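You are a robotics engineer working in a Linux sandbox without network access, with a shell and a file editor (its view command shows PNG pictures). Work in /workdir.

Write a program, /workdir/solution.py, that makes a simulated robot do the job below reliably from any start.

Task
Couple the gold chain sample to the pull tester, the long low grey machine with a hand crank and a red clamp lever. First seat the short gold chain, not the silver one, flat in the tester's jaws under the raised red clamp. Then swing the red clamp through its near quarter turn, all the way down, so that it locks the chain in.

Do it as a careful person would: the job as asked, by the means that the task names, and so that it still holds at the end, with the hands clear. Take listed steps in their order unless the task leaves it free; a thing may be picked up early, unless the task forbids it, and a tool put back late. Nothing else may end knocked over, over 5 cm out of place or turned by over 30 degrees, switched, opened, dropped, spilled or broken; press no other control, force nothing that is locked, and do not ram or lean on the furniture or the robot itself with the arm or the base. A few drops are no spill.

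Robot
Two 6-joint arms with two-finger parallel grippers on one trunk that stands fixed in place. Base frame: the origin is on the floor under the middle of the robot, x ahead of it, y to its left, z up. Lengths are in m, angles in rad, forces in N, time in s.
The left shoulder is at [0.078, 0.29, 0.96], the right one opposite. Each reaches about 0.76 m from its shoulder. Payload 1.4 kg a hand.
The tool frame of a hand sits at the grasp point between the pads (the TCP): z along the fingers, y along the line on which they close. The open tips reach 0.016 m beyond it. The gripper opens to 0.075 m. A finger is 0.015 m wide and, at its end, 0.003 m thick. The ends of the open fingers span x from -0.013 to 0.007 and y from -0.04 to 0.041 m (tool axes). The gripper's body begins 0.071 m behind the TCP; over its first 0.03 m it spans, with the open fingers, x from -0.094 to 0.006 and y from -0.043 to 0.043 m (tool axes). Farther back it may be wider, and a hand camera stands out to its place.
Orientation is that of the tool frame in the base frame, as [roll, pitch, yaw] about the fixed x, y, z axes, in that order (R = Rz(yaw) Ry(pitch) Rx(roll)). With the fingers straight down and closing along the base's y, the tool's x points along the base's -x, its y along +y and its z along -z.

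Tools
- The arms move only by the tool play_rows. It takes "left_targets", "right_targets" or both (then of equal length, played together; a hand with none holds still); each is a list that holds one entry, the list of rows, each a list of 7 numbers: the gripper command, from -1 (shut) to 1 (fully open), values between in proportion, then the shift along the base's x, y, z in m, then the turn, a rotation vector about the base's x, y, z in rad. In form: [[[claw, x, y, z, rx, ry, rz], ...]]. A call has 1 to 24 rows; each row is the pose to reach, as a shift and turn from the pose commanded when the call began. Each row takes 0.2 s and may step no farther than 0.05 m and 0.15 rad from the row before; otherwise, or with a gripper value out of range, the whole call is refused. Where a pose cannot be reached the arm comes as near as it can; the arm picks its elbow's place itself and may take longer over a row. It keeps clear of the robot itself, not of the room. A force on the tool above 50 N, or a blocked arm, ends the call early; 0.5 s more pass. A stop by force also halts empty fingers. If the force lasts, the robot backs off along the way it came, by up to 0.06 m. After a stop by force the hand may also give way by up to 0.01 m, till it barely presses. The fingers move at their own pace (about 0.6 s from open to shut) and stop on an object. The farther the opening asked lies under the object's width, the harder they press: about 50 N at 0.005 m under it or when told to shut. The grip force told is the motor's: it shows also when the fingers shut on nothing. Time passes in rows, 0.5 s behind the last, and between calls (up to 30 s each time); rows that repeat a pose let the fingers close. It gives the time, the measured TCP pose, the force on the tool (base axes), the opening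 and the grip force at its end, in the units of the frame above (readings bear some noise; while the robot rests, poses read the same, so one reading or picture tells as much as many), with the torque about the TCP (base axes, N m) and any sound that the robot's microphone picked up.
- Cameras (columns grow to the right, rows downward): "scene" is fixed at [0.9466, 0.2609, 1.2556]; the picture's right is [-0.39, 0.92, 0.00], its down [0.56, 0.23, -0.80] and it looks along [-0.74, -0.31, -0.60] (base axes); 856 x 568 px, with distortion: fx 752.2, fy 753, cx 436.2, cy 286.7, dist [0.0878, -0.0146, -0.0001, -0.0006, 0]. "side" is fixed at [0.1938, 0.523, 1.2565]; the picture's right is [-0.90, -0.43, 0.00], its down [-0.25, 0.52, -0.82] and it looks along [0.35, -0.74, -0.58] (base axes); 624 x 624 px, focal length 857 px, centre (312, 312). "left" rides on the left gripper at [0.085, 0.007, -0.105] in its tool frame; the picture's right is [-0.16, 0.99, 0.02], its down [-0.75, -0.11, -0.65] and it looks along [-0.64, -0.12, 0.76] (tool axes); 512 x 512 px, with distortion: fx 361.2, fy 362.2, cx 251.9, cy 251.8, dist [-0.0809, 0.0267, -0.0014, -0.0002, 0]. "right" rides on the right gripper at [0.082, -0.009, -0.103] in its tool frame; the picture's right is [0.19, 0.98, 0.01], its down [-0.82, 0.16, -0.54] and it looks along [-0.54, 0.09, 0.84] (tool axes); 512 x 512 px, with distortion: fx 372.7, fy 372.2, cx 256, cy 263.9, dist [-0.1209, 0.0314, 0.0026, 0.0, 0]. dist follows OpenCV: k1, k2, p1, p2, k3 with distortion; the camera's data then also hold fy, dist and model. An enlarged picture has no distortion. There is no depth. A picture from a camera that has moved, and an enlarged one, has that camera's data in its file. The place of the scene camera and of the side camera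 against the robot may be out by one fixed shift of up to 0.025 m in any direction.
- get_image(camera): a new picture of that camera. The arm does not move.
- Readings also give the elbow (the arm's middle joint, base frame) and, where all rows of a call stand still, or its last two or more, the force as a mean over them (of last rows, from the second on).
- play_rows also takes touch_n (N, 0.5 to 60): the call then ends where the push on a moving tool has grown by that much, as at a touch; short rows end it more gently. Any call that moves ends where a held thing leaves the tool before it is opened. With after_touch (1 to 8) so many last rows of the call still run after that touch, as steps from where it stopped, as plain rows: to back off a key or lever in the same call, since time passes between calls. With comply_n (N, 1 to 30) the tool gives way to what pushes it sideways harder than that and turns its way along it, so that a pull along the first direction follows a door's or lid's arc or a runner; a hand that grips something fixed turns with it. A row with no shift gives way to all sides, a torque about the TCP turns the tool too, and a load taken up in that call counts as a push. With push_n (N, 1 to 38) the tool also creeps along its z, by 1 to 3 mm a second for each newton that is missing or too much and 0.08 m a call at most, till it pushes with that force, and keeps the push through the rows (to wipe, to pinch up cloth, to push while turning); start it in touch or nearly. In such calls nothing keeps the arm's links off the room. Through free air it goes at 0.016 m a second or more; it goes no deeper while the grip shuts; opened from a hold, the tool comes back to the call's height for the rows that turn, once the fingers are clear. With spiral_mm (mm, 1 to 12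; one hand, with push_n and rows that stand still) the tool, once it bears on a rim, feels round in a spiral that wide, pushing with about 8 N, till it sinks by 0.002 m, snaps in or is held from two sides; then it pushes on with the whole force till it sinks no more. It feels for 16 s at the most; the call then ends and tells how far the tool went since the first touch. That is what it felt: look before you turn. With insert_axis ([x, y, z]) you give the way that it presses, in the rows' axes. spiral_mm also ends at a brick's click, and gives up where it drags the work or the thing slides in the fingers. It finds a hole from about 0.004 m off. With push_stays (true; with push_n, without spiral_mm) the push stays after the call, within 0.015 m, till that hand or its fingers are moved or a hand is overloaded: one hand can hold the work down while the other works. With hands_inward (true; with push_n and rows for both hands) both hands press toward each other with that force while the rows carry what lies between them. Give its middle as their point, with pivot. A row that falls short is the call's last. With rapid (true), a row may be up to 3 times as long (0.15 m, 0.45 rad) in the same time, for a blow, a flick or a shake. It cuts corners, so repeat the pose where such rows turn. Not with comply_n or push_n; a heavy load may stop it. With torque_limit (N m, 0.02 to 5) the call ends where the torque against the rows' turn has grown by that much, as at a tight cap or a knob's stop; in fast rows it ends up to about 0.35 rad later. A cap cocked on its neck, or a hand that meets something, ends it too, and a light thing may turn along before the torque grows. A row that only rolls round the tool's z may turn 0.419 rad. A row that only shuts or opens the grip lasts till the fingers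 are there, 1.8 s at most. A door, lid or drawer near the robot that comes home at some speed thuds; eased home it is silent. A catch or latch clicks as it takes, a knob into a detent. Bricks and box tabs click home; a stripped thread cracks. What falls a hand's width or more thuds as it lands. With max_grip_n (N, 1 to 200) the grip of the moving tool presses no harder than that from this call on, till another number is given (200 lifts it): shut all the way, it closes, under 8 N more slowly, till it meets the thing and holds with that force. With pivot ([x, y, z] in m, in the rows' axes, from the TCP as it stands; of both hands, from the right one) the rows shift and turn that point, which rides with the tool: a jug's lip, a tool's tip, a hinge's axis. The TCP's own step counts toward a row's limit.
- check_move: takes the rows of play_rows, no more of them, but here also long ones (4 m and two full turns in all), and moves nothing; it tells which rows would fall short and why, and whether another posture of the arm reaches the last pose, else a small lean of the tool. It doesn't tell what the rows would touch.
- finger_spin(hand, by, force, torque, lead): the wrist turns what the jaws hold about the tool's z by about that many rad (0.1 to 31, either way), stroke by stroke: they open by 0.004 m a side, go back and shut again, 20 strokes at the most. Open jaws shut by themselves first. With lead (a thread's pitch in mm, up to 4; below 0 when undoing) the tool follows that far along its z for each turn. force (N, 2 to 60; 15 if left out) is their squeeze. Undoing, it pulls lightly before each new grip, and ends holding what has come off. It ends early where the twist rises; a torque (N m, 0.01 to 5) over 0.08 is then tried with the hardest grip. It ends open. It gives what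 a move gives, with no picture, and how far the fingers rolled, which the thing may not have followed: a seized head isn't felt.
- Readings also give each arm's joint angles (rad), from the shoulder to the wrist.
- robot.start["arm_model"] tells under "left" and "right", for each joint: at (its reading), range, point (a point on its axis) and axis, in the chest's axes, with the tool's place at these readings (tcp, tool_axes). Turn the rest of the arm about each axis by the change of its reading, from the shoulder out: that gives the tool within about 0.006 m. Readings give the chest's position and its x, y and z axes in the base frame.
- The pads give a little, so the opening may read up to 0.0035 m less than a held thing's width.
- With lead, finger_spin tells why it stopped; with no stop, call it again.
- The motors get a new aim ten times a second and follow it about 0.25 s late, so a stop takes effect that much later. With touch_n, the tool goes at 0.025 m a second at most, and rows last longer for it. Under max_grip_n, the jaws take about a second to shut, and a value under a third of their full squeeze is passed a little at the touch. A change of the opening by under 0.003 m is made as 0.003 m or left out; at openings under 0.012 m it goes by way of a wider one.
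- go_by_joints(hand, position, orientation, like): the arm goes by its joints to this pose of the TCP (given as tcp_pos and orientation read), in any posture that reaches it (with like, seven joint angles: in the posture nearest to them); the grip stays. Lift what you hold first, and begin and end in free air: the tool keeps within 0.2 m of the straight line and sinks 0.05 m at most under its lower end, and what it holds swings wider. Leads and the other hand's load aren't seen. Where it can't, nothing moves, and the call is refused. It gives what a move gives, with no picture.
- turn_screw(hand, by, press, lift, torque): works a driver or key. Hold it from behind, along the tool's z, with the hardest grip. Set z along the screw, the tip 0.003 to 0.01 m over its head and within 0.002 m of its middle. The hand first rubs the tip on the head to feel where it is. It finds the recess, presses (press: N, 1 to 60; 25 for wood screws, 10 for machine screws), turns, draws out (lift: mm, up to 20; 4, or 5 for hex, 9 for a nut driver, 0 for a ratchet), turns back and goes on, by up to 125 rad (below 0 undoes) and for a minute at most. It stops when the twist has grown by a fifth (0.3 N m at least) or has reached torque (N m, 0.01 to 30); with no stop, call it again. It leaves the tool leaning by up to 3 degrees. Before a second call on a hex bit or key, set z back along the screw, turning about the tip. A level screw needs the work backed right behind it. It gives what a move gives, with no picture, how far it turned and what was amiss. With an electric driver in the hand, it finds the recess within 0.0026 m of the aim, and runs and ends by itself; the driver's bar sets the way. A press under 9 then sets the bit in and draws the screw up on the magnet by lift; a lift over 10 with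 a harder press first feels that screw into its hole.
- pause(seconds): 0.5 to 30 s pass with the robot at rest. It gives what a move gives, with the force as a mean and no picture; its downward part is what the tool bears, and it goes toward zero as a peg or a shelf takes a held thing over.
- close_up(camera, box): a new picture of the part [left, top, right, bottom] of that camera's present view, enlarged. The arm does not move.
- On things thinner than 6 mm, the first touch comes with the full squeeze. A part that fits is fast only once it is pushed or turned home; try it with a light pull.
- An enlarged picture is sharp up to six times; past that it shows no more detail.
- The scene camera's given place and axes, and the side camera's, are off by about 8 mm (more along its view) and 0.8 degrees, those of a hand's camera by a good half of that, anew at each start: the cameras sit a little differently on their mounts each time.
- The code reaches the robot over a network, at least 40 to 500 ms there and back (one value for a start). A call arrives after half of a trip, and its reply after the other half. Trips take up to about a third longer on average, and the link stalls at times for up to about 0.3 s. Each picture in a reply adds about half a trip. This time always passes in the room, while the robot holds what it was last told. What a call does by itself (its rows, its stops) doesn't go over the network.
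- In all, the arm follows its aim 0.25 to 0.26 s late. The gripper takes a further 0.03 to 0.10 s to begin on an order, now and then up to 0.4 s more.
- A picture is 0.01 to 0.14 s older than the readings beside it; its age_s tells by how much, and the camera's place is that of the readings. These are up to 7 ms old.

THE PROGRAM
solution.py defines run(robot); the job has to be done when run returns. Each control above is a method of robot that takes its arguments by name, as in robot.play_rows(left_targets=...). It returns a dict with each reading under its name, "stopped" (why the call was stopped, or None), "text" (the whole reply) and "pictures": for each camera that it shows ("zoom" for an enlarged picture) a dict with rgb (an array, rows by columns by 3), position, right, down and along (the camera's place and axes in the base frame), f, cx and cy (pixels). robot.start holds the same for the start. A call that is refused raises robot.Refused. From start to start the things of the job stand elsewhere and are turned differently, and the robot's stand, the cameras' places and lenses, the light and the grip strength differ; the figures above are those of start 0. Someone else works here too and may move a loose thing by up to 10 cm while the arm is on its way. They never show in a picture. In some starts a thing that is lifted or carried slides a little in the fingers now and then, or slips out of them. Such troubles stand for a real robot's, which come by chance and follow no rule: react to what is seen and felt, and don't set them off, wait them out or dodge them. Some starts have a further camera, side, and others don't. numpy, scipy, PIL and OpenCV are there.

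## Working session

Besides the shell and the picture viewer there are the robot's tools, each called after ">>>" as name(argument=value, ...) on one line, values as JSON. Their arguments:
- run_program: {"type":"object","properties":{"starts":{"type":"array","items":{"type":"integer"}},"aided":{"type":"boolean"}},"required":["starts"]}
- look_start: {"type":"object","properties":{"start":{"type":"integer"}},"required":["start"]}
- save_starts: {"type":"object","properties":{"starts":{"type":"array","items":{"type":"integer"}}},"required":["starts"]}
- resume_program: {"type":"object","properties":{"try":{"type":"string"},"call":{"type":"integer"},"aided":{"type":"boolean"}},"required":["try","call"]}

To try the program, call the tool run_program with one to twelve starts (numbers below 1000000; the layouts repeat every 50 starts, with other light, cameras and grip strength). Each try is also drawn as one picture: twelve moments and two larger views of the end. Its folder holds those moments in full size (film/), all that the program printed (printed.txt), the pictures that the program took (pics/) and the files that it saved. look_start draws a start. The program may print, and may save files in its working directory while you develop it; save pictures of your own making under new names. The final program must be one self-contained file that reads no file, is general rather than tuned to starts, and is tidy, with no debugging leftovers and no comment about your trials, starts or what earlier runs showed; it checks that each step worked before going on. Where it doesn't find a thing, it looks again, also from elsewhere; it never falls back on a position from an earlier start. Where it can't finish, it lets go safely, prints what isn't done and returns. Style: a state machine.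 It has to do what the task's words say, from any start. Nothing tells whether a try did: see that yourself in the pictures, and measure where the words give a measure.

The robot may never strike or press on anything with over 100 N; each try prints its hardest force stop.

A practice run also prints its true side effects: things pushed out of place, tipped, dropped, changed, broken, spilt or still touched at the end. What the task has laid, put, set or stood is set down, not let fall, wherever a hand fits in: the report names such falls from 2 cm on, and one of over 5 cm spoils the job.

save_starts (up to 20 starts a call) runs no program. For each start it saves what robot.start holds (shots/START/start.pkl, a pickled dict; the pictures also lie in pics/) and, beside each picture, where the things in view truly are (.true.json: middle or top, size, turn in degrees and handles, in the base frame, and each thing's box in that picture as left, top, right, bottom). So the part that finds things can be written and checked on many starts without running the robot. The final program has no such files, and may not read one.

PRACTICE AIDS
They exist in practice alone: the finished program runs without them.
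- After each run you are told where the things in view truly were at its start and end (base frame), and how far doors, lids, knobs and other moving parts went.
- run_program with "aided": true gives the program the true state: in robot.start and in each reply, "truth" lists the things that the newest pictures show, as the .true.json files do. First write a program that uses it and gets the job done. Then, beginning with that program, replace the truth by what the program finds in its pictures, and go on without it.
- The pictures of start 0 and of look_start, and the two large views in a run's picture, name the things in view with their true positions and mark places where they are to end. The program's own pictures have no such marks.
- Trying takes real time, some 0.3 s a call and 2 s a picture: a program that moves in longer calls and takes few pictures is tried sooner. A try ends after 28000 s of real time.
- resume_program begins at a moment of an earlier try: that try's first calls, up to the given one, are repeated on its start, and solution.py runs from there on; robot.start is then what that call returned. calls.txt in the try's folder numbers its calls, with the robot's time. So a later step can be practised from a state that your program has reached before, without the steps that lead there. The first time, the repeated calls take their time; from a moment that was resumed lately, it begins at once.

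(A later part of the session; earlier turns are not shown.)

```bash
cd /workdir && cat src/e_chain.py src/f_pilot.py
```

```text
# ---------------------------------------------------------------------------- finding the chain

def disc(size):
    return cv2.getStructuringElement(cv2.MORPH_ELLIPSE, (size, size))


def offset_grid(half_width, half_height):
    """Offsets from the middle of a patch of pixels, as column + 1j * row."""
    return np.add.outer(1j * np.arange(-half_height, half_height + 1), np.arange(-half_width, half_width + 1))


def chain_zones(offsets):
    """Soft masks of a chain's body and of a rim round it, at offsets (mm along + 1j * across)."""
    half_length, half_width = CHAIN_SIZE[:2] / MM / 2
    past_end = np.maximum(np.abs(offsets.real) - half_length + half_width, 0)
    beyond = np.hypot(past_end, offsets.imag) - half_width
    body = np.clip(0.5 - beyond / 2, 0, 1)
    return body, (1 - body) * np.clip(7 - beyond, 0, 1)


class TopView:
    """A view redrawn as from straight above a plane, at one pixel to a mm of the chain."""

    def __init__(self, view, tester, plane, reach):
        self.plane, self.pixel = plane, MM * tester.scale[0]
        self.middle = (np.broadcast_to(reach, 2) / self.pixel / 4).round().astype(int) * 4
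        columns, rows = np.meshgrid(*[np.arange(-half, half) for half in self.middle])
        self.points = carry(plane, np.dstack([columns, rows, 0 * rows]) * self.pixel)
        pixels = view.project(self.points)
        coarse, eye = self.points[2::4, 2::4], view.pose[:3, 3]
        free = tester.cast(eye, coarse.reshape(-1, 3)).min(0).reshape(coarse.shape[:2]) > 1
        detail = view.focal[0] * MM * ((eye - coarse) @ plane[:3, 2]) / length(eye - coarse) ** 2
        self.seen = view.shows(pixels) * np.kron(free & (detail > 0.3), np.ones((4, 4), np.float32))
        self.colour = cv2.GaussianBlur(sample(log_colour(view.rgb), pixels), (0, 0), 0.7)
        self.warmth = self.colour[..., 0] - self.colour[..., 2]

        # Texture is the contrast of details no wider than a link; plain faces and edges have none.
        layers, hidden = np.dstack([self.colour[..., 0], self.warmth]), 9 * (1 - self.seen[..., None])
        closed = cv2.erode(cv2.dilate(layers - hidden, disc(11)), disc(11))
        opened = cv2.dilate(cv2.erode(layers + hidden, disc(11)), disc(11))
        self.texture = ((closed - opened) * np.float32([1, 0.7])).max(2) * self.seen
        self.rings = self.ring_likeness()

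    def ring_likeness(self):
        """How well the edges round each pixel run along a link's ring about it, from -1 to 1."""
        down, right = np.gradient(self.colour, axis=(0, 1))
        tensor = np.dstack([part.mean(2) for part in (right ** 2, down ** 2, 2 * right * down)])
        upright, level, slanted = np.moveaxis(cv2.GaussianBlur(tensor, (0, 0), 0.8), 2, 0)
        weight = self.seen / (upright + level + 1e-4)
        offsets = offset_grid(9, 9)
        ring = np.exp(-0.5 * ((np.abs(offsets) - LINK_RADIUS / MM) / 1.5) ** 2)
        ring = ring / ring.sum() * np.exp(2j * np.angle(offsets))
        return (cv2.filter2D((upright - level) * weight, -1, ring.real)
                + cv2.filter2D(slanted * weight, -1, ring.imag))

    def bars(self, count=8):
        """Middles (column + 1j * row) and headings of warm, textured bars of a chain's size."""
        warm = (self.warmth > 0.3) & (self.colour[..., 0] > self.colour[..., 1] - 0.15)
        busy = self.texture ** 2 / (self.texture ** 2 + 0.15 ** 2) * cv2.dilate(warm * self.seen, disc(9))
        small = cv2.resize(np.dstack([busy, self.seen]), None, fx=0.5, fy=0.5, interpolation=cv2.INTER_AREA)
        offsets, headings = 2 * offset_grid(24, 24), np.arange(0, 180, 10) * DEG
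        scores = []
        for heading in headings:
            body, rim = (cv2.filter2D(small, -1, zone / zone.sum(), borderType=cv2.BORDER_CONSTANT)
                         for zone in chain_zones(offsets * np.exp(-1j * heading)))
            scores.append(body[..., 0] - 1.2 * rim[..., 0] / np.maximum(rim[..., 1], 0.2))
        best = np.max(scores, 0)
        for _ in range(count):
            _, score, _, (column, row) = cv2.minMaxLoc(best)
            if score < 0.1:
                return
            heading = headings[np.argmax([layer[row, column] for layer in scores])]
            yield 2 * column + 2j * row, heading
            cv2.ellipse(best, (column, row), (35, 12), heading / DEG, 0, 360, 0, -1)

    def gold_chains(self, guesses, least_shown):
        found = [Sighting(self, middle, heading) for middle, heading in guesses]
        return [bar for bar in found if bar.shown >= least_shown and bar.is_chain and bar.is_gold]

    def bare_spots(self, radius):
        """Points of the plane, 2 cm apart, with nothing but plain bench within a radius."""
        plain = (self.seen > 0) & (self.texture < 0.15)
        hue = self.colour[..., 0] - self.colour[..., 1]
        warm = plain & (self.warmth > 0.3) & (hue > -0.15)
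        bare = cv2.morphologyEx(np.uint8(warm), cv2.MORPH_CLOSE, disc(7))
        room = cv2.distanceTransform(np.pad(bare, 1), cv2.DIST_L2, 3)[1:-1, 1:-1] * self.pixel
        return self.points[::20, ::20][room[::20, ::20] > radius]


class Sighting:
    """A bar of a top view, fitted closely and tested for links and colour."""

    OFFSETS = offset_grid(48, 13)
    BODY, RIM = chain_zones(OFFSETS)
    CORE = (np.abs(OFFSETS.imag) <= 4) & (np.abs(OFFSETS.real) <= 38)
    LINKS = np.arange(-3, 4) * LINK_PITCH / MM

    def __init__(self, top, middle, heading):
        body = self.OFFSETS[1::2, ::2][self.BODY[1::2, ::2] > 0.5]
        for stride in (2.0, 0.7, 0.3):
            level = max(0.02, np.percentile(self.probe(top.texture, middle, heading, self.OFFSETS[self.CORE]), 60))
            votes = np.clip(top.texture / level - 0.35, -0.25, 0.25) * top.seen
            along, across, turn = grid(range(-8, 9), range(-2, 3), range(-3, 4)).T * stride
            middles, headings = middle + (along + 1j * across) * np.exp(1j * heading), heading + 1.5 * DEG * turn
            merits = (self.probe(votes, middles, headings, body).mean(1)
                      + self.probe(top.rings, middles, headings, self.LINKS).mean(1))
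            middle, heading, self.merit = middles[merits.argmax()], headings[merits.argmax()], merits.max()
        spot = (np.array([middle.real, middle.imag]) - top.middle) * top.pixel
        self.pose = top.plane @ pose([*spot, 0], heading * Z)

        texture, seen, red, warmth = (self.probe(image, middle, heading, self.OFFSETS)[0]
                                      for image in (top.texture, top.seen, top.colour[..., 0], top.warmth))
        core, rim = self.CORE & (seen > 0.9), (self.RIM > 0.9) & (seen > 0.9)
        self.shown = core.sum() / self.CORE.sum() * rim.any()
        if not self.shown:
            return
        rings, count = (self.probe(image, middle, heading, self.LINKS).sum() for image in (top.rings, top.seen))
        rings /= max(count, 3)
        clutter = np.minimum(texture[rim] / level, 1).mean()
        rhythm = max(self.link_contrast(layer, core) for layer in (red, warmth)) / level
        filled = (texture[core] > 0.3 * level).mean()
        linked = rings > 0.36 or (rings > 0.18 and rhythm > max(0.2, clutter + 0.03))
        self.is_chain = level > 0.08 and filled > 0.8 and linked
        ground = np.median(warmth[rim])
        links = max(np.percentile(warmth[core], (25, 75)), key=lambda tint: abs(tint - ground))
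        self.is_gold = links > max(0.3, 0.38 * ground)

    @staticmethod
    def probe(image, middles, headings, offsets):
        """Values of a top view at offsets (along + 1j * across) from each of some bars."""
        spots = np.reshape(middles, (-1, 1)) + np.outer(np.exp(1j * headings), offsets)
        values = sample(np.float32(image), np.dstack([spots.real, spots.imag]), cv2.BORDER_CONSTANT)
        return values.reshape((-1,) + offsets.shape)

    @staticmethod
    def link_contrast(layer, core):
        """How much more a strip differs from itself half a link on than a whole link on."""
        pitch = round(LINK_PITCH / MM)
        pairs = core[:, pitch:] & core[:, :-pitch]
        half, whole = ((np.roll(layer, -lag, 1) - layer)[:, :-pitch][pairs] ** 2 for lag in (pitch // 2, pitch))
        return np.sqrt(max((half - whole).sum(), 0) / max(pairs.sum(), 1))


# ---------------------------------------------------------------------------- moving about

class Setback(Exception):
    """A step did not work."""


class Pilot(Arm):
    """An arm steered by true tool poses in the tester's frame."""

    STAND = (0.12, 1.05)  # base x and z up to which the robot's own stand and shoulders reach
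    REST_HEIGHT = 1.13

    def __init__(self, robot, hand, scene):
        super().__init__(robot, hand)
        self.scene = scene
        self.load = None  # pose of a held chain in the tool's frame
        self.fixes = 0    # how often its camera has seen the tester, which calibrates the arm
        self.rest = pose((0.3, 0.4 * self.side, self.REST_HEIGHT), 0.4 * self.side * Z) @ tilted(40 * DEG)

    @property
    def tool(self):
        return self.scene.hand(self)

    def reaches(self, tools, spare=0.06):
        return self.scene.joints(self, tools, spare)[1]

    def bearing(self, point):
        """Heading from the arm's base to a point."""
        way = point - carry(inverse(self.scene.frame()), self.points[0])
        return np.arctan2(way[..., 1], way[..., 0])

    def clearance(self, tools, opening, load=None):
        """Least distance of the hand at each pose from the tester, the bench and the robot's stand."""
        centres, radii = hand_spheres(opening)
        if load is not None:
            links = carry(load, np.outer(np.linspace(-0.5, 0.5, 5), CHAIN_SIZE * X))
            centres, radii = np.r_[centres, links], np.r_[radii, np.zeros(5)]
        points = carry(tools, centres)
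        ahead = (carry(self.scene.frame(), points)[..., ::2] - self.STAND).max(-1)
        return (np.minimum(self.scene.tester.distance(points), ahead) - radii).min(-1)

    def look(self):
        view = self.adopt(self.robot.get_image(camera=self.hand)["pictures"][self.hand])
        self.scene.place(view)
        self.fixes += view.locked
        return view

    def follow(self, path, stride, opening=None):
        self.renew_command()
        return self.sweep(self.scene.joints(self, path[1:])[0], stride, opening)

    def route(self, goal):
        """The lowest and straightest path to a goal that keeps clear of things, or None."""
        ends = np.array([self.tool, goal])
        share = np.linspace(0, 1, 41)[:, None]
        first, last = self.solve(self.scene.frame() @ ends)[0]
        swung = inverse(self.scene.frame()) @ self.forward(first + share * (last - first))
        bow = swung[:, :3, 3] - (ends[0, :3, 3] * (1 - share) + ends[1, :3, 3] * share)
        ramp = np.minimum(1, 4 * np.minimum(share, 1 - share))
        at_ends = np.minimum(self.clearance(ends, self.opening, self.load), 20 * MM) - 2 * MM
        needed = np.interp(share[:, 0], (0, 0.3, 0.7, 1), (at_ends[0], 18 * MM, 18 * MM, at_ends[1]))
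        for lift, back, straight in grid((0, 0.03, 0.06, 0.1, 0.15), (0, 0.04, 0.08), (1, 0)):
            path = pose(ramp * (lift * Z - back * X) - straight * bow) @ swung
            if (self.reaches(path[3:], 0.0).all()
                    and (self.clearance(path, self.opening, self.load) >= needed).all()):
                return path
        return None

    def travel(self, goal, opening=None):
        path = self.route(goal)
        if path is None:
            raise Setback(f"the {self.hand} hand has no free way")
        if not self.follow(path, 0.04 if self.load is None else 0.025, opening):
            raise Setback(f"the {self.hand} arm was stopped on its way")

    def glide(self, goal, push=(0, 0, 0)):
        """Go a short way, slowly, and there push with a force on whatever holds the tool."""
        joints = self.scene.joints(self, goal)[0]
        joints += self.strain(joints, self.scene.frame()[:3, :3] @ push)
        if not self.swing(self.forward(np.clip(joints, *self.limits)), 8 * MM):
            raise Setback(f"the {self.hand} hand was stopped")

    def nudge(self, step):
        """Shift and turn the commanded pose by a small step in the tester's axes."""
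        step = (np.reshape(step, (2, 3)) @ self.scene.frame()[:3, :3].T).ravel()
        return self.swing(advanced(self.command, step), 4 * MM)

    def correction(self, goal):
        """A cautious step that makes up for what the soft joints fall short of a goal."""
        bounds = np.repeat([6 * MM, 2 * DEG], 3)
        return np.clip(0.85 * difference(goal, self.tool), -bounds, bounds)

    def settle(self, goal):
        for _ in range(3):
            if length(self.correction(goal)[:3]) > 3 * MM:
                self.nudge(self.correction(goal))

    def touch_down(self, goal):
        """Lower the tool, steering it over a goal, till it sinks no more. Its height over the goal."""
        for _ in range(14):
            step, before = self.correction(goal), self.tool[2, 3] - goal[2, 3]
            step[2] = -np.clip(0.6 * before, 4 * MM, 15 * MM)
            if not self.nudge(step):
                break
            height = self.tool[2, 3] - goal[2, 3]
            strain = self.pose[2, 3] - self.command[2, 3]
            if before - height < 1.2 * MM and strain > np.clip(height + 6 * MM, 9 * MM, 18 * MM):
                return height
        raise Setback(f"the {self.hand} hand did not come to rest where it was lowered")

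    def rise(self):
        """Lift the hand high over where it is; this needs no knowledge of the bench."""
        way = self.command[:3, 3] - self.points[0]
        heading, out = np.arctan2(way[1], way[0]), np.clip(length(way[:2]), 0.28, 0.5)
        above = pose(self.points[0] * (X + Y), heading * Z) @ pose((out, 0, self.REST_HEIGHT))
        return any(self.swing(above @ tilted(25 * DEG + 1.8 * (out - 0.2))) for _ in range(2))

    def park(self):
        if length(self.pose[:3, 3] - self.rest[:3, 3]) < 0.05:
            return
        path = self.route(inverse(self.scene.frame()) @ self.rest) if self.scene.found else None
        if path is None or not self.follow(path, 0.04):
            if not (self.rise() and self.swing(self.rest)):
                raise Setback(f"the {self.hand} arm cannot get out of the way")

    def viewpoints(self, target, distance):
        """Tool poses from which the camera sees a point well clear of the fingers, best first."""
        options = grid(np.arange(-10, 60, 10) * DEG, np.arange(-60, 61, 20) * DEG, (1, 0.85, 1.2, 1.5))
        tilt, swing, farther = options.T
        sight = carry(self.mount, np.outer(farther * distance, unit(np.array([0, -0.3, 1]))))
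        tools = pose(target) @ turned(Z, self.bearing(target) + swing) @ tilted(tilt) @ pose(-sight)
        good = self.reaches(tools) & (self.clearance(tools, FULL_OPENING) > 45 * MM)
        cost = np.abs(tilt) + 0.5 * np.abs(self.bearing(target) / 2 + swing) + 2 * np.abs(np.log(farther))
        return tools[good][cost[good].argsort()]
```

```bash
cd /workdir && cat src/g_plan.py
```

```text
# ---------------------------------------------------------------------------- planning

PICK_OPENING = 32 * MM
RELEASE_OPENING = 21 * MM
CHAIN_GRIP = 45                # N
LIGHT_PUSH, HARD_PUSH = 3, 32  # N, on the clamp's handle
HOVER, HANDLE_GAP = 50 * MM, 35 * MM
HOLDS = grid(np.arange(-20, 46, 5) * DEG, np.array([0, -14, 14, -28, 28]) * MM)  # pitch, off middle
PICK_ROLLS = np.arange(-20, 21, 5) * DEG
SEAT_ROLLS = np.arange(-55, 56, 5) * DEG
HANDLE_IN_TOOL = np.array([12.5, 0.0, -6.0]) * MM  # under the fingers' straight edge

Plan = namedtuple("Plan", "cost arm hold source target")


def hold_of(pitch, off_middle):
    """The tool in the frame of a chain that its fingertips hold by the long edges."""
    height = (FINGER_BACK - FINGERTIP[0]) * np.abs(np.sin(pitch)) - CHAIN_SIZE[2] / 2
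    return pose(np.outer(off_middle, X) + np.outer(height, Z)) @ tilted(pitch) @ pose(-FINGERTIP)


def rolled(chains, roll):
    """Lying chains, tipped onto one long edge."""
    _, half_width, half_height = CHAIN_SIZE / 2
    lift = half_width * np.abs(np.sin(roll)) - half_height * (1 - np.cos(roll))
    return chains @ pose(np.multiply.outer(lift, Z)) @ turned(X, roll)


def facing(chain, other):
    """A chain's pose, turned end for end if that brings it nearer to another one."""
    return chain if chain[:3, 0] @ other[:3, 0] > 0 else chain @ turned(Z, np.pi)


def seat_of(tester):
    return pose(Z * tester.chain / 2) @ turned(Z, np.pi / 2)


def stances(arm, chains, holds, rolls, opening):
    """For each lying chain and hold: the cost and the frame of the arm's best way to stand over it.

    The frame is the chain's, turned end for end or not, and rolled as far as the hand has to lean.
    """
    flip, roll = grid((0, np.pi), rolls).T
    frames = rolled(chains[:, None] @ turned(Z, flip), roll)
    tools, hovers = ((frames[:, None] @ pose(Z * height) @ holds[:, None]).reshape(-1, 4, 4)
                     for height in (0, HOVER))
    good = arm.reaches(tools) & arm.reaches(hovers, 0.04)
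    cost = np.full(len(tools), np.inf)
    if good.any():
        room = arm.clearance(tools[good], opening)
        cramped = np.interp(room / MM, (1, 5, 10), (0.4, 0.1, 0)) + 0.1 * ~arm.reaches(tools[good], 0.13)
        cost[good] = np.where(room > 1 * MM, cramped, np.inf)
    cost = cost.reshape(len(chains), len(holds), -1) + np.abs(roll)
    return cost.min(2), frames[np.arange(len(chains))[:, None], cost.argmin(2)]


def plan_move(arm, sources, targets, rolls, holds=HOLDS, extra_cost=0):
    """For each lying chain, the arm's best plan to bring it to one of some targets."""
    awkward = np.abs(holds) @ [0.4, 15]
    holds = hold_of(*holds.T)
    pick_cost, picks = stances(arm, sources, holds, PICK_ROLLS if len(sources) == 1 else [0], PICK_OPENING)
    put_cost, puts = stances(arm, targets, holds, rolls, RELEASE_OPENING)
    put_cost = put_cost + np.reshape(extra_cost, (-1, 1))
    costs = 3 * pick_cost + put_cost.min(0) + awkward
    return [Plan(cost[i], arm, holds[i], frames[i], puts[put_cost[:, i].argmin(), i])
            for cost, frames, i in zip(costs, picks, costs.argmin(1))]


def plan_seating(arms, chain):
    seat = seat_of(arms[0].scene.tester)[None]
    return min((plan_move(arm, chain[None], seat, SEAT_ROLLS)[0] for arm in arms), key=lambda plan: plan.cost)


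def plan_relay(arms, chain, spots):
    """Bring a chain to the one of some bare spots from where it is best seated."""
    seat = seat_of(arms[0].scene.tester)[None]
    places = (pose(spots)[:, None] @ turned(Z, np.arange(0, 180, 20) * DEG)).reshape(-1, 4, 4)
    plain_holds = grid(np.arange(0, 26, 5) * DEG, [0])
    onward = np.min([[plan.cost for plan in plan_move(arm, places, seat, SEAT_ROLLS, plain_holds)]
                     for arm in arms], 0)
    best = np.argsort(onward + 0.5 * length(places[:, :3, 3] - chain[:3, 3]))[:150]
    rolls = np.array([-30, -15, 0, 15, 30]) * DEG
    return min((plan_move(arm, chain[None], places[best], rolls, HOLDS, onward[best])[0] for arm in arms),
               key=lambda plan: plan.cost)


def on_handle(tester, angle, tilts, gap=0.0):
    """The fingers laid over the clamp's handle; tilts are those with the clamp shut and raised."""
    tilt = np.interp(angle, (0, CLAMP_RAISED), tilts)
    return pose(tester.handle(angle) + gap * (Z - X / 3)) @ tilted(tilt) @ pose(-HANDLE_IN_TOOL)


def plan_clamping(arms):
    """The arm and the tilts with which the clamp is best swung down."""
    tester, angles = arms[0].scene.tester, np.linspace(0, CLAMP_RAISED, 9)
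    options = []
    for arm, tilts in itertools.product(arms, grid(np.arange(25, 66, 5), np.arange(20, 91, 5)) * DEG):
        path = np.r_[on_handle(tester, angles, tilts), on_handle(tester, angles, tilts, HANDLE_GAP)]
        if arm.reaches(path, 0.03).all() and arm.clearance(path, 0).min() > -8 * MM:
            cost = (np.abs(tilts - 35 * DEG).mean() + 0.3 * np.ptp(tilts) + abs(arm.bearing(np.zeros(3)))
                    + sum(0.2 for spare in (0.07, 0.15) if not arm.reaches(path, spare).all()))
            options.append((cost, arm, tilts))
    if not options:
        raise Setback("the clamp is out of reach")
    return min(options, key=lambda option: option[0])[1:]
```

```bash
cd /workdir && cat src/h_job.py
```

```text
# ---------------------------------------------------------------------------- the job

# Where the bench is searched: arm, point in the tester's frame, distance of the camera.
SEARCH = [("left", -0.10, 0.12, 0.40), ("right", -0.10, -0.10, 0.40), ("left", -0.11, 0.38, 0.38),
          ("left", -0.13, 0.18, 0.26), ("left", 0.02, 0.30, 0.36), ("left", -0.17, 0.55, 0.42),
          ("right", -0.13, -0.30, 0.36), ("right", -0.13, 0.00, 0.26), ("right", 0.00, 0.00, 0.24)]
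BINS_BEGIN = 0.12  # behind this, other chains are stored
SEAT_TOLERANCE = np.array([6 * MM, 4 * MM, 8 * MM, 6 * DEG])  # across, along, up, heading
MOST_VISITS = 12


class Job:
    """The state machine. Each state does one step, checks it and returns the next state."""

    def __init__(self, robot):
        self.robot = robot
        self.scene = Scene()
        self.arms = {hand: Pilot(robot, hand, self.scene) for hand in ("left", "right")}
        self.arm = self.arms["left"]  # the arm at work; the other one is parked
        self.chain = None             # pose of the gold chain when last seen
        self.plan = self.tilts = None
        self.seated = self.latched = self.clamped = False
        self.visits = Counter()

    def run(self):
        for name, picture in sorted(self.robot.start["pictures"].items()):
            self.scene.place(self.arms[name].adopt(picture) if name in self.arms else View(picture))
        state = self.find_tester
        while state and self.visits[state] < MOST_VISITS:
            self.visits[state] += 1
            try:
                state = state()
            except (Setback, self.robot.Refused) as trouble:
                print(f"Setback in {state.__name__}: {trouble}.")
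                state = self.recover
        self.finish()

    # ---- states

    def find_tester(self):
        for arm in self.arms.values():
            arm.park()
        for hand, tilt, heading in itertools.product(self.arms, (30 * DEG, 45 * DEG), (-0.6, 0)):
            if not self.scene.found:
                arm = self.use(self.arms[hand])
                arm.swing(pose((0.36, 0.14 * arm.side, arm.REST_HEIGHT), heading * arm.side * Z) @ tilted(tilt))
                arm.look()
        if not self.scene.found:
            raise Setback("the pull tester is not to be seen")
        return self.check_clamp

    def check_clamp(self):
        """Look at the jaws. The clamp has to be raised till the chain is seated, and then down."""
        for distance, arm in itertools.product((0.28, 0.36), self.nearest_arms(np.zeros(3))):
            view = self.view_of(np.zeros(3), distance, [arm])
            if view and self.scene.read_clamp(view):
                break
        else:
            raise Setback("the clamp is not to be seen")
        if self.seated and self.spot_chain(view, (0, 0), 0.15):
            self.seated = self.in_seat(self.chain, slack=2)
        if self.seated:
            self.clamped = self.scene.clamp < (7 if self.latched else 2) * DEG
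            return None if self.clamped else self.reach_handle
        if self.scene.clamp < CLAMP_RAISED / 2:
            raise Setback("the clamp is down with no chain seen under it")
        return self.find_chain

    def find_chain(self):
        places = [([self.arms[hand]], x, y, distance) for hand, x, y, distance in SEARCH]
        if self.chain is not None:
            places.insert(0, (None, *self.chain[:2, 3], 0.3))
        for arms, x, y, distance in places:
            view = self.view_of(np.array([x, y, self.scene.tester.bench]), distance, arms)
            if view and self.spot_chain(view, (x, y), 0.45):
                view = self.view_of(self.chain[:3, 3], 0.24)
                if view and self.spot_chain(view, self.chain[:2, 3], 0.16):
                    return self.judge_chain
        raise Setback("the gold chain is not to be seen")

    def judge_chain(self):
        """Go on to the clamp if the chain lies in its seat; else plan the chain's next move."""
        self.seated = self.in_seat(self.chain, slack=1 + 0.3 * min(self.visits[self.lay_chain] // 2, 2))
        if self.seated:
            return self.check_clamp
        arms = list(self.arms.values())
        self.plan = plan_seating(arms, self.chain)
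        if self.plan.cost > 1.8:
            relay = self.relay(arms)
            if relay and relay.cost + 0.5 < self.plan.cost:
                self.plan = relay
        if not np.isfinite(self.plan.cost):
            raise Setback("the gold chain lies where the fingers cannot take it")
        return self.reach_chain

    def reach_chain(self):
        """Come down over the chain, looking on the way whether it still lies there."""
        arm, hold = self.calibrated(self.plan.arm), self.plan.hold
        arm.travel(self.plan.source @ pose(Z * HOVER) @ hold, PICK_OPENING)
        for height in (20 * MM, 0):
            expected = self.chain
            if not self.spot_chain(arm.look(), expected[:2, 3], 0.15, least_shown=0.6):
                return self.find_chain
            self.chain = facing(self.chain, expected)
            moved = difference(self.chain, expected)
            if length(moved[:3]) > 15 * MM or length(moved[3:]) > 10 * DEG:
                return self.judge_chain
            self.plan = self.plan._replace(source=self.chain @ inverse(expected) @ self.plan.source)
            if height:
                arm.glide(self.plan.source @ pose(Z * height) @ hold)
        return self.pick_chain

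    def pick_chain(self):
        """Touch down round the chain, again with the fingers nearly shut, and then grip and lift it."""
        arm, tester, grip = self.arm, self.scene.tester, self.plan.source @ self.plan.hold
        left, right = (tester.level(carry(self.chain, side * 14 * MM * Y)) for side in (1, -1))
        grip = pose(self.chain[:3, 1] * np.sign(right - left) * 2 * MM) @ grip  # away from a ledge
        arm.touch_down(grip)
        arm.set_fingers(tester.chain[1] + 5 * MM, max_grip_n=CHAIN_GRIP)
        height = arm.touch_down(grip)
        arm.set_fingers(0)
        arm.load = inverse(pose(Z * np.clip(height, 0, 4 * MM) * arm.view.locked) @ self.plan.hold)
        self.check_grip()
        arm.glide(self.plan.source @ pose(Z * 40 * MM) @ self.plan.hold)
        self.gauge_load()
        return self.carry_chain

    def carry_chain(self):
        arm = self.arm
        before_seat = pose(-0.11 * X) @ self.plan.target @ inverse(arm.load)
        if self.in_seat(self.plan.target) and arm.route(before_seat) is not None:
            arm.travel(before_seat)
            self.check_grip()
        arm.travel(self.plan.target @ pose(Z * HOVER) @ inverse(arm.load))
        self.gauge_load()
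        return self.lay_chain

    def lay_chain(self):
        """Set the chain down on its lower edge, so that it tips flat onto its place, and let go."""
        arm, target = self.arm, self.plan.target
        aim = target = pose(target[:3, 2] * (X + Y) * 6 * MM) @ target
        for _ in range(3):
            arm.glide(aim @ pose(Z * 15 * MM) @ inverse(arm.load))
            arm.touch_down(aim @ inverse(arm.load))
            self.gauge_load()
            miss = difference(self.chain, target)[:3]
            if (np.abs(miss) < SEAT_TOLERANCE[:3] * ([0.6, 0.5, 1] if self.in_seat(target) else 2)).all():
                break
            aim = pose(-0.5 * np.clip(miss, -5 * MM, 5 * MM) * (X + Y)) @ aim
        arm.load = None
        arm.set_fingers(RELEASE_OPENING)
        arm.glide(pose(target[:3, 2] * (HOVER + 10 * MM)) @ arm.tool)
        return self.check_chain

    def check_chain(self):
        if self.spot_chain(self.arm.look(), self.chain[:2, 3], 0.1):
            return self.judge_chain
        return self.find_chain

    def reach_handle(self):
        arm, self.tilts = plan_clamping(list(self.arms.values()))
        self.calibrated(arm).travel(self.on_handle(HANDLE_GAP), 0)
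        self.scene.read_clamp(arm.look())
        arm.glide(self.on_handle(HANDLE_GAP / 3))
        arm.settle(self.on_handle(HANDLE_GAP / 3))
        return self.swing_clamp

    def swing_clamp(self):
        """Press the handle along its arc, no harder than needed, till the clamp is home."""
        arm, scene, tester, clicks = self.arm, self.scene, self.scene.tester, self.arm.clicks
        push = LIGHT_PUSH
        for _ in range(60):
            angle, tool = scene.clamp, self.on_handle()
            onward = unit(tester.handle(angle - 10 * DEG) - tester.handle(angle))
            arm.glide(tool, push * unit(tool[:3, 0] + 0.6 * onward))
            scene.clamp = np.clip(tester.clamp_angle(carry(arm.tool, HANDLE_IN_TOOL)), 0, CLAMP_RAISED)
            self.dev_swing(push)
            self.latched = arm.clicks > clicks
            if self.latched and scene.clamp < 10 * DEG or push >= HARD_PUSH:
                break
            if length(difference(self.on_handle(), arm.tool)[:3]) > 25 * MM:
                raise Setback("the fingers have slid off the clamp's handle")
            push = np.clip(push + 1.5 - 0.25 * (angle - scene.clamp) / DEG, LIGHT_PUSH, HARD_PUSH)
        arm.glide(self.on_handle(HANDLE_GAP))
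        return self.check_clamp

    def recover(self):
        self.let_go(self.arm)
        return self.check_clamp if self.scene.found else self.find_tester

    def finish(self):
        for action in [lambda: self.let_go(self.arm)] + [arm.park for arm in self.arms.values()]:
            try:
                action()
            except (Setback, self.robot.Refused) as trouble:
                print(f"While clearing the hands: {trouble}.")
        if self.clamped:
            print("Done: the gold chain lies in the jaws and the red clamp is down on it.")
        elif self.seated:
            print("Not done: the gold chain lies in the jaws, but the clamp is not seen to be down.")
        else:
            print("Not done: the gold chain is neither seated in the jaws nor clamped.")

    # ---- steps that the states share

    def use(self, arm):
        if arm is not self.arm:
            self.arm.park()
            self.arm = arm
        return arm

    def calibrated(self, arm):
        """Take up an arm for fine work, once it has had two looks at the tester."""
        for point, distance in ((-0.05 * X, 0.34), (-0.03 * X, 0.26)):
            if arm.fixes < 2:
                self.view_of(point, distance, [arm])
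        return self.use(arm)

    def nearest_arms(self, point):
        """Both arms, first the one that is handier for a point."""
        return sorted(self.arms.values(), key=lambda arm: abs(arm.bearing(point)) - 0.3 * (arm is self.arm))

    def view_of(self, point, distance, arms=None):
        """A picture of a point by a hand's camera, or None if no hand gets to see it."""
        for arm in arms or self.nearest_arms(point):
            for tool in arm.viewpoints(point, distance)[:5]:
                if arm.route(tool) is not None:
                    self.use(arm).travel(tool)
                    arm.set_fingers(FULL_OPENING)
                    return arm.look()
        return None

    def spot_chain(self, view, near, reach, least_shown=0.75):
        """Note the gold chain's pose if a view shows it on the tester or on the bench near a place."""
        tester, found = self.scene.tester, []
        areas = [(tester.bench, near, reach)]
        if view.locked:
            areas += [(0, (0, 0), (0.06, 0.07)), (tester.ledge, (-0.047, 0), (0.025, 0.25))]
        for level, middle, extent in areas:
            top = TopView(view, tester, pose([*middle, level + tester.chain[2] / 2]), extent)
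            found += [bar for bar in top.gold_chains(top.bars(), least_shown)
                      if abs(tester.level(bar.pose[:3, 3]) - level) < 3 * MM and bar.pose[0, 3] < BINS_BEGIN]
        if found:
            self.chain = max(found, key=lambda bar: bar.merit).pose
        return bool(found)

    def relay(self, arms):
        """A plan to put the chain on the bare bench before the tester, where both hands reach."""
        tester = self.scene.tester
        between = carry(inverse(self.scene.frame()), self.scene.state[:3] * (X + Z))[1]
        plane = pose([-0.14, between - 0.03, tester.bench + tester.chain[2] / 2])
        view = self.view_of(plane[:3, 3], 0.36)
        spots = TopView(view, tester, plane, (0.09, 0.24)).bare_spots(50 * MM) if view else []
        return plan_relay(arms, self.chain, spots) if len(spots) else None

    def in_seat(self, chain, slack=1.0):
        off = np.r_[chain[:3, 3] - seat_of(self.scene.tester)[:3, 3], chain[0, 0]]
        return bool((np.abs(off) < slack * SEAT_TOLERANCE).all())

    def check_grip(self):
        self.chain = self.arm.tool @ self.arm.load
        if not 0.65 < self.arm.opening / self.scene.tester.chain[1] < 1.3:
            raise Setback("the gold chain is not held by its edges")

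    def gauge_load(self):
        """See how far the held chain lies along the fingers from where it should."""
        arm = self.arm
        top = TopView(arm.look(), self.scene.tester, arm.tool @ arm.load, (0.09, 0.02))
        found = top.gold_chains([(complex(*top.middle) + slid, 0) for slid in (-24, 0, 24)], 0.25)
        if found:
            slid = (inverse(top.plane) @ max(found, key=lambda bar: bar.merit).pose)[0, 3]
            arm.load = arm.load @ pose(X * slid)
        self.check_grip()

    def on_handle(self, gap=0.0):
        return on_handle(self.scene.tester, self.scene.clamp, self.tilts, gap)

    def let_go(self, arm):
        """Set down a chain that is still held, or ease off the handle; then open and draw back."""
        if arm.load is not None and arm.opening > 3 * MM:
            back = self.plan.source @ inverse(arm.load)
            if length(difference(back, arm.tool)[:3]) > 20 * MM:
                arm.travel(self.plan.source @ pose(Z * 30 * MM) @ inverse(arm.load))
                arm.touch_down(back)
        if arm.load is not None:
            self.chain, arm.load = arm.tool @ arm.load, None
        if arm.asked_opening < RELEASE_OPENING:
            arm.swing(arm.pose, 8 * MM)
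            arm.set_fingers(np.clip(1.6 * arm.opening, RELEASE_OPENING, FULL_OPENING))
        if self.scene.found and arm.clearance(arm.tool, arm.opening) < 25 * MM:
            arm.glide(arm.tool @ pose(-Z * HOVER))


def run(robot):
    Job(robot).run()
```

```bash
cd /workdir && for f in mk.sh s.sh d.sh ed.py rec.py trace.py lib.py r.py e6.py lg.py tr.py; do echo "=== $f"; cat dev/$f; done; ls runs | tail -20
```

```text
=== mk.sh
cd /workdir && cat src/*.py dev/rec.py dev/trace.py $@ > solution.py && python -m py_compile solution.py
=== s.sh
# compact summary of a batch
for d in /workdir/runs/$1_*; do echo "== ${d##*/}"; grep -E "^XX|!!|judge_chain|^check_chain|SWING|Error" $d/dbg.txt | sed -E 's/tip\[[^]]*\] //; s/\([-0-9]+,[-0-9]+\)//g; s/judge_chain //' | cut -c1-${2:-200} | head -${3:-14}; done
=== d.sh
# usage: d.sh run from to
grep -v 'spot_chain.*None' /workdir/runs/$1/dbg.txt | sed -n "${2:-1},${3:-40}p" | cut -c1-${4:-230}
=== ed.py
def sub(f,a,b):
    f='/workdir/'+f; s=open(f).read(); assert s.count(a)==1,(f,a,s.count(a)); open(f,'w').write(s.replace(a,b))
def cut(f,a,b,new):
    f='/workdir/'+f; s=open(f).read(); assert s.count(a)==1,(f,a,s.count(a)); i=s.index(a); j=s.index(b,i) if b else len(s); open(f,'w').write(s[:i]+new+s[j:])
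=== rec.py


# ======== dev wrapper
import pickle, builtins, time as _time, traceback
np.set_printoptions(precision=1,suppress=True,linewidth=200)
_L=open('dbg.txt','w')
def dbg(*a): _L.write(' '.join(str(x) for x in a)+'\n'); _L.flush()
U6=np.r_[[1e3]*3,[1/DEG]*3]
class Rec:
    def __init__(s,robot): s.r=robot; s.log=[('start',{},robot.start)]; s.start=robot.start; s.Refused=robot.Refused; s.last=robot.start
    def __getattr__(s,n):
        def f(**k):
            r=getattr(s.r,n)(**k); s.log.append((n,k,r))
            if 'left_tcp_pos' in r: s.last=r
            if r.get('stopped') or 'out of reach' in r['text']: dbg('  !!',n,len(s.log)-1,r.get('stopped') or [l for l in r['text'].split('\n') if 'out of reach' in l])
            if r.get('sound'): dbg('  sound',r['sound'])
            return r
        return f
    def save(s): pickle.dump(s.log,open('log.pkl','wb'))
def truth(r):
    T={}
    for t in r['truth']: T.setdefault(t['name'],t)
    return T
def true_tester(T):
    J=np.array(T['pull tester jaws']['top'])
    M=[[0,0,0],[37.1,0,16.1]]; X=[J,T['pull tester clamp']['pivot']]
    for n,m in (('crank',[3,-184.1,47.4]),('power switch',[13.1,85.1,49.5])):
        if 'pull tester '+n in T: M.append(m); X.append(T['pull tester '+n]['pivot'])
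    M=np.array(M)/1e3; X=np.array(X); m=M[:,0]+1j*M[:,1]; x=X[:,0]+1j*X[:,1]
    c=T['chain test length']
    k=((x-x.mean())*np.conj(m-m.mean())).sum(); den=(abs(m-m.mean())**2).sum()
    k0=(c['size'][0]/.082+T['pull tester jaws']['size'][0]/.088)/2*np.exp(1j*np.radians(T['pull tester jaws']['yaw']+90))
    k=(k+k0*0.005)/(den+0.005)
    o=x.mean()-k*m.mean()
    sz,z=np.polyfit(np.r_[M[:,2],-.0486],np.r_[X[:,2],c['foot_top_z'][0]],1)
    return np.array([o.real,o.imag,z,np.angle(k),abs(k),sz])
=== trace.py
_V=[]; _S=[]; MAXFAIL=3; RESUME=None
class Quit(Exception): pass
def run(robot):
    robot=Rec(robot); now=robot.start
    if RESUME: robot.start=dict(pickle.load(open(f'/workdir/runs/{RESUME[0]}/log.pkl','rb'))[0][2],pictures={}); robot.log[0]=('start',{},robot.start)
    job=Job(robot); aided='truth' in robot.start
    if RESUME:
        S=[s for s in pickle.load(open(f'/workdir/runs/{RESUME[0]}/states.pkl','rb')) if s['call']==RESUME[1]][-1]
        job.scene.__dict__.update(S['scene']); job.arm=job.arms[S['arm']]; job.chain,job.tilts,job.seated=S['chain'],S['tilts'],S['seated']
        if S['plan']: job.plan=Plan(*S['plan']); job.plan=job.plan._replace(arm=job.arms[job.plan.arm])
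        for h,a in job.arms.items(): a.__dict__.update(S['arms'][h]); a.finger_views=[0]*9; a.read(now)
        Job.find_tester=lambda j: getattr(j,RESUME[2] if len(RESUME)>2 else S['next'])
    if aided:
        try: t=true_tester(truth(robot.start)); TF=pose(t[:3],[0,0,t[3]])
        except KeyError: aided=False
    def P(c): return 'None' if c is None else '(%.1f %.1f %.1f %.0f)'%(*c[:3,3]*1e3,np.arctan2(c[1,0],c[0,0])/DEG%180)
    def true_now():
        if not aided: return ''
        c=truth(robot.last).get('chain test length')
        return 'TRUE '+P(inverse(TF)@pose(c['centre'],[0,0,c['yaw']*DEG]))+' h%.0f'%((c['foot_top_z'][1]-c['foot_top_z'][0])*1e3) if c else ''
    def silver():
        c=truth(robot.last).get('silver') if aided else None
        return carry(inverse(TF),c['centre']) if c else None
    def wrap(cls,n,show):
        f=getattr(cls,n)
        def g(self,*a,**k):
            try: r=f(self,*a,**k)
            except Exception as e:
                if cls is Job and show is state and not isinstance(e,Quit): dbg('XX',n,repr(e),state(self,a,None))
                raise
            m=show(self,a,r)
            if m is not None: dbg(('' if show is state else '   ')+n,m)
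            return r
        g.__name__=n; setattr(cls,n,g)
    def state(j,a,r):
        _S.append(pickle.loads(pickle.dumps(dict(call=len(robot.log)-1,next=getattr(r,'__name__',None),scene=j.scene.__dict__,arm=j.arm.hand,chain=j.chain,tilts=j.tilts,seated=j.seated,plan=j.plan and tuple(j.plan._replace(arm=j.plan.arm.hand)),
            arms={h:{k:getattr(a,k) for k in 'command asked_opening camera_error mount load fixes'.split()} for h,a in j.arms.items()}))))
        A=j.arm; return 't%.0f c%d %s tip%s op%.1f chain%s %s'%(robot.last['time'],len(robot.log),A.hand[0],carry(A.tool,FINGERTIP)*1e3,A.opening*1e3,P(j.chain if A.load is None else A.tool@A.load),true_now())
    for n in STATES: wrap(Job,n,state)
    def spot(j,a,r):
        d=dict(a[0].__dict__); d['arm']=None; _V.append(dict(view=d,args=a[1:],state=j.scene.state.copy(),clamp=j.scene.clamp,result=j.chain if r else None,true=true_now(),silver=silver()))
        return 'v%d lock%d %s'%(len(_V)-1,a[0].locked,P(j.chain if r else None))
    wrap(Job,'spot_chain',spot)
    def gauge(j,a,r):
        d=dict(j.arm.view.__dict__); d['arm']=None; _V.append(dict(view=d,plane=j.arm.tool@j.arm.load,state=j.scene.state.copy(),clamp=j.scene.clamp,true=true_now()))
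        return 'v%d lock%d slid %.1f %s %s'%(len(_V)-1,j.arm.view.locked,(j.plan.hold@j.arm.load)[0,3]*1e3,P(j.arm.tool@j.arm.load),true_now())
    wrap(Job,'gauge_load',gauge)
    def plan(j,a,r):
        p=j.plan
        if r and r.__name__=='reach_chain': return 'plan %s %.2f pitch %d off %d roll %d -> %d at %s'%(p.arm.hand[0],p.cost,round(np.arcsin(p.hold[0,2])/DEG),round(carry(p.hold,FINGERTIP)[0]*1e3),round(np.arcsin(p.source[2,1])/DEG),round(np.arcsin(p.target[2,1])/DEG),P(p.target))
    wrap(Job,'judge_chain',plan)
    wrap(Pilot,'touch_down',lambda A,a,r:'%s F%s strain %.1f'%(difference(A.tool,a[0])*U6,A.force,(A.pose[2,3]-A.command[2,3])*1e3))
    wrap(Scene,'read_clamp',lambda s,a,r:'%s lock%d %.1f'%(r,a[0].locked,s.clamp/DEG))
    sw=[]
    def ds(j,push):
        c=aided and truth(robot.last).get('pull tester clamp'); ta=c['now'] if c else -99
        h=carry(inverse(j.arm.tool),j.scene.tester.handle(ta*DEG))*1e3
        sw.append('%.0fN:%.0f/%.0f(%.0f,%.0f)%s'%(push,j.scene.clamp/DEG,ta,h[0],h[2],'*'*j.arm.clicks) if c else '%.0fN:%.0f%s'%(push,j.scene.clamp/DEG,'*'*j.arm.clicks))
    Job.dev_swing=ds
    wrap(Job,'swing_clamp',lambda j,a,r:str(j.tilts/DEG))
    def rec(j,a,r):
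        if j.visits[j.recover]>=MAXFAIL: raise Quit()
    wrap(Job,'recover',rec)
    def pl(A,a,r): robot.log[-1][2]['cmd']=A.command.copy(); robot.log[-1][2]['aim']=a[0][-1]
    wrap(Arm,'play',pl)
    try: job.run()
    except Quit: pass
    except Exception: dbg(traceback.format_exc()); raise
    finally:
        pickle.dump(_V,open('views.pkl','wb')); pickle.dump(_S,open('states.pkl','wb'))
        pickle.dump([(n,k,{a:b for a,b in r.items() if a!='pictures'}) for n,k,r in robot.log],open('log.pkl','wb'))
        dbg('SWING',*sw); dbg('heard',[(i,l) for i,(n,k,r) in enumerate(robot.log) for l in r.get('text','').split('\n') if l.startswith('heard')])
STATES='find_tester find_chain reach_chain pick_chain carry_chain lay_chain check_chain reach_handle swing_clamp check_clamp recover finish'.split()
=== lib.py
import sys,pickle,time,glob
sys.path.insert(0,'/workdir/dev')
from sheet import sheet
exec(''.join(open(f).read() for f in sorted(glob.glob('/workdir/src/*.py'))))
np.set_printoptions(precision=2,suppress=True,linewidth=200)
class R: pass
def load(run):
    V=pickle.load(open(glob.glob(f'/workdir/runs/{run}')[-1]+'/views.pkl','rb'))
    for d in V:
        v=View.__new__(View); v.__dict__=d['view']; d['view']=v; d['tester']=Tester(*d['state'][4:6],d['clamp'])
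    return V
def topim(P,k=3):
    a=np.clip(np.exp(P.colour)-15,0,255)[...,::-1]*(0.6+0.4*P.seen[...,None]); b=np.repeat(np.clip(P.texture*300,0,255)[...,None],3,2); b[P.seen==0]=(80,0,0)
    return cv2.resize(np.vstack([a,b]).astype(np.uint8),None,fx=k,fy=k,interpolation=cv2.INTER_NEAREST)
def restore(run,call):
    L=pickle.load(open(f'/workdir/runs/{run}/log.pkl','rb')); r=R(); r.start=L[0][2]; job=Job(r)
    S=[s for s in pickle.load(open(f'/workdir/runs/{run}/states.pkl','rb')) if s['call']<=call][-1]
    job.scene.__dict__.update(S['scene']); job.arm=job.arms[S['arm']]; job.chain,job.tilts,job.seated=S['chain'],S['tilts'],S['seated']
    if S['plan']: job.plan=Plan(*S['plan']); job.plan=job.plan._replace(arm=job.arms[job.plan.arm])
    while 'left_tcp_pos' not in L[call][2]: call-=1
    for h,a in job.arms.items(): a.__dict__.update(S['arms'][h]); a.read(L[call][2])
    return job,L
=== r.py
RESUME=('011_start0',37,'reach_handle')
=== e6.py
RESUME=('011_start0',37,'exp')
def exp(self):
    arm=self.arm; seat=seat_of(self.scene.tester)
    for pitch,off,dx,dy in ((15,0,-10,4),(30,0,8,-4),(15,28,0,0),(15,-28,0,0),(30,0,0,0)):
        hold=hold_of(np.array([pitch*DEG]),np.array([off*MM]))
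        c,f=stances(arm,(self.chain@pose(Z*5*MM))[None],hold,SEAT_ROLLS,0); src=f[0,0]; hold=hold[0]
        dbg('TRY',pitch,off,dx,dy,'cost',c,'roll',np.arcsin(src[2,1])/DEG)
        if not np.isfinite(c).all(): continue
        arm.travel(src@pose(Z*30*MM)@hold,0)
        arm.glide(src@pose(Z*15*MM)@hold)
        arm.touch_down(src@hold)
        step=(carry(pose([dx*MM,dy*MM,0])@facing(seat,src),X*off*MM)-carry(src,X*off*MM))*(X+Y)
        goal=pose(step)@arm.tool
        for _ in range(12):
            s=arm.correction(goal)*[1,1,0,1,1,1]
            if length(s[:2])<1*MM: break
            arm.nudge(s); dbg('   ',difference(goal,arm.tool)*U6,arm.force,np.array(truth(self.robot.last)['chain test length']['centre'])*1e3)
        arm.glide(pose(src[:3,2]*60*MM)@arm.tool)
        self.check_chain()
    raise Quit()
Job.exp=exp
=== lg.py
from lib import *
run,a,b=sys.argv[1],int(sys.argv[2]),int(sys.argv[3])
L=pickle.load(open(f'/workdir/runs/{run}/log.pkl','rb')); r=R(); r.start=L[0][2]
np.set_printoptions(precision=0,suppress=True,linewidth=200,formatter={'float':lambda x:'%.0f'%x})
for i,(n,k,rep) in list(enumerate(L))[a:b+1]:
    if n!='play_rows': continue
    h='left' if 'left_targets' in k else 'right'; A=Arm(r,h); A.read(rep)
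    cl=[t for t in rep.get('truth',[]) if t['name']=='pull tester clamp']
    print(i,len(k[h+'_targets'][0]),'pos',A.pose[:3,3]*1e3,'aim-pose',difference(rep['aim'],A.pose)*np.r_[[1e3]*3,[1/DEG]*3],'dq',(A.solve(rep['aim'])[0]-A.joints)*1e3,'F',A.force,'T',np.array(rep[h+'_wrist_torque'])*100,'op%.0f'%(A.opening*1e3),cl and cl[0]['now'],(rep['stopped'] or '')[30:60])
=== tr.py
import json,glob,os
import numpy as np
np.set_printoptions(precision=3,suppress=True,linewidth=170)
def gt(s):
    T={}; ch=[]
    for f in sorted(glob.glob(f'/workdir/shots/{s}/pics/*.true.json')):
        th=json.load(open(f))['things']
        for i,t in enumerate(th):
            if t['name']=='chain test length' and not (i==0 and len(th)>1 and th[1]['name']=='pull tester jaws'): ch.append(t); continue
            T.setdefault(t['name'],t)
    for t in ch:
        if t['centre']!=T['chain test length']['centre']: T['silver']=t
    return T
if __name__=='__main__':
  rows=[]
  for s in range(40):
    T=gt(s)
    if 'pull tester crank' not in T or 'pull tester power switch' not in T: continue
    J=np.array(T['pull tester jaws']['top']); cr=np.array(T['pull tester crank']['pivot'])-J; sw=np.array(T['pull tester power switch']['pivot'])-J
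    pv=np.array(T['pull tester clamp']['pivot'])-J; h=np.array(T['pull tester clamp']['handles'][0])-J
    c=T['chain test length']; tz=c['foot_top_z'][0]-J[2]
    d=sw-cr; L=np.hypot(*d[:2]); a=np.degrees(np.arctan2(d[1],d[0]))-90
    y=np.radians(T['pull tester jaws']['yaw']+90); R=np.array([[np.cos(y),np.sin(y),0],[-np.sin(y),np.cos(y),0],[0,0,1]])
    sc=L/0.27; sz=(cr[2]-tz)/0.096
    S=np.array([sc,sc,sz])
    rows.append(np.r_[sc,sz,sz/sc,a-np.degrees(y),c['size'][0]/sc*1e3,tz/sz*1e3,R@cr/S*1e3,R@sw/S*1e3,R@pv/S*1e3,R@(h-pv)/sc*1e3,(J[2]+tz)])
    print(s,'%.3f %.3f'%(sc,sz),'gold',(R@(np.array(c['centre'])-J)/S)[:2],'silver',(R@(np.array(T['silver']['centre'])-J)/S)[:2] if 'silver' in T else None,'mag',(R@(np.array(T['magnifying glass']['centre'])-J)/S)[:2] if 'magnifying glass' in T else None,'tub',(R@(np.array(T['green pass tub']['centre'])-J)/S)[:2] if 'green pass tub' in T else None)
  rows=np.array(rows); print(rows.mean(0)); print(rows.std(0)); print(rows.min(0)); print(rows.max(0))
009_start0
009_start18
009_start25
010_start0
010_start18
010_start21
010_start24
011_start0
012_start0
013_start0
014_start0
015_start0
016_start1
016_start18
016_start2
016_start21
016_start24
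016_start3
016_start4
016_start5
```

```bash
cd /workdir && cat dev/t10.py; ls shots | head -60; ls runs/016* | head -60
```

```text
import sys,pickle,time,glob
sys.path.insert(0,'/workdir/dev')
from vis0 import true_tester,pics
from tr import gt
exec(''.join(open(f).read() for f in sorted(glob.glob('/workdir/src/[a-g]_*.py'))))
np.set_printoptions(precision=2,suppress=True,linewidth=200)
class R: pass
def show(p):
    if not np.isfinite(p.cost): return '--'
    return '%s %.2f pitch %d off %d roll %d -> %d'%(p.arm.hand[0],p.cost,round(np.arcsin(p.hold[0,2])/DEG),round(carry(p.hold,FINGERTIP)[0]*1e3),round(np.arcsin(p.source[2,1])/DEG),round(np.arcsin(p.target[2,1])/DEG))
if __name__=='__main__':
  for s in range(40):
    r=R(); r.start=pickle.load(open(f'/workdir/shots/{s}/start.pkl','rb')); t=true_tester(s); T=gt(s)
    sc=Scene(); sc.state[:6]=t; c=T['chain test length']
    chain=inverse(sc.frame())@pose(c['centre'],[0,0,c['yaw']*DEG]); A=[Pilot(r,h,sc) for h in('left','right')]
    t0=time.time(); p=plan_seating(A,chain); o=show(p)+' %.1fs'%(time.time()-t0)
    if p.cost>1.5:
        t0=time.time(); q=plan_relay(A,chain,grid(np.arange(-.17,-.105,.02),np.arange(-.1,.3,.02),[chain[2,3]])); o+=' | relay '+show(q)+str(q.target[:2,3])+' %.1fs'%(time.time()-t0)
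    t0=time.time(); a,tl=plan_clamping(A)
    print(s,o,'| clamp',a.hand[0],tl/DEG,'%.1f'%(time.time()-t0))
0
1
10
11
12
13
14
15
16
17
18
19
2
20
21
22
23
24
25
26
27
28
29
3
30
31
32
33
34
35
36
37
38
39
4
5
6
7
8
9
runs/016_start1:
calls.txt
dbg.txt
film
film.png
log.pkl
pics
printed.txt
solution.py
states.pkl
views.pkl

runs/016_start18:
calls.txt
dbg.txt
film
film.png
log.pkl
pics
printed.txt
solution.py
states.pkl
views.pkl

runs/016_start2:
calls.txt
dbg.txt
film
film.png
log.pkl
pics
printed.txt
solution.py
states.pkl
views.pkl

runs/016_start21:
calls.txt
dbg.txt
film
film.png
log.pkl
pics
printed.txt
solution.py
states.pkl
views.pkl

runs/016_start24:
calls.txt
dbg.txt
film
film.png
log.pkl
pics
printed.txt
solution.py
states.pkl
views.pkl
```

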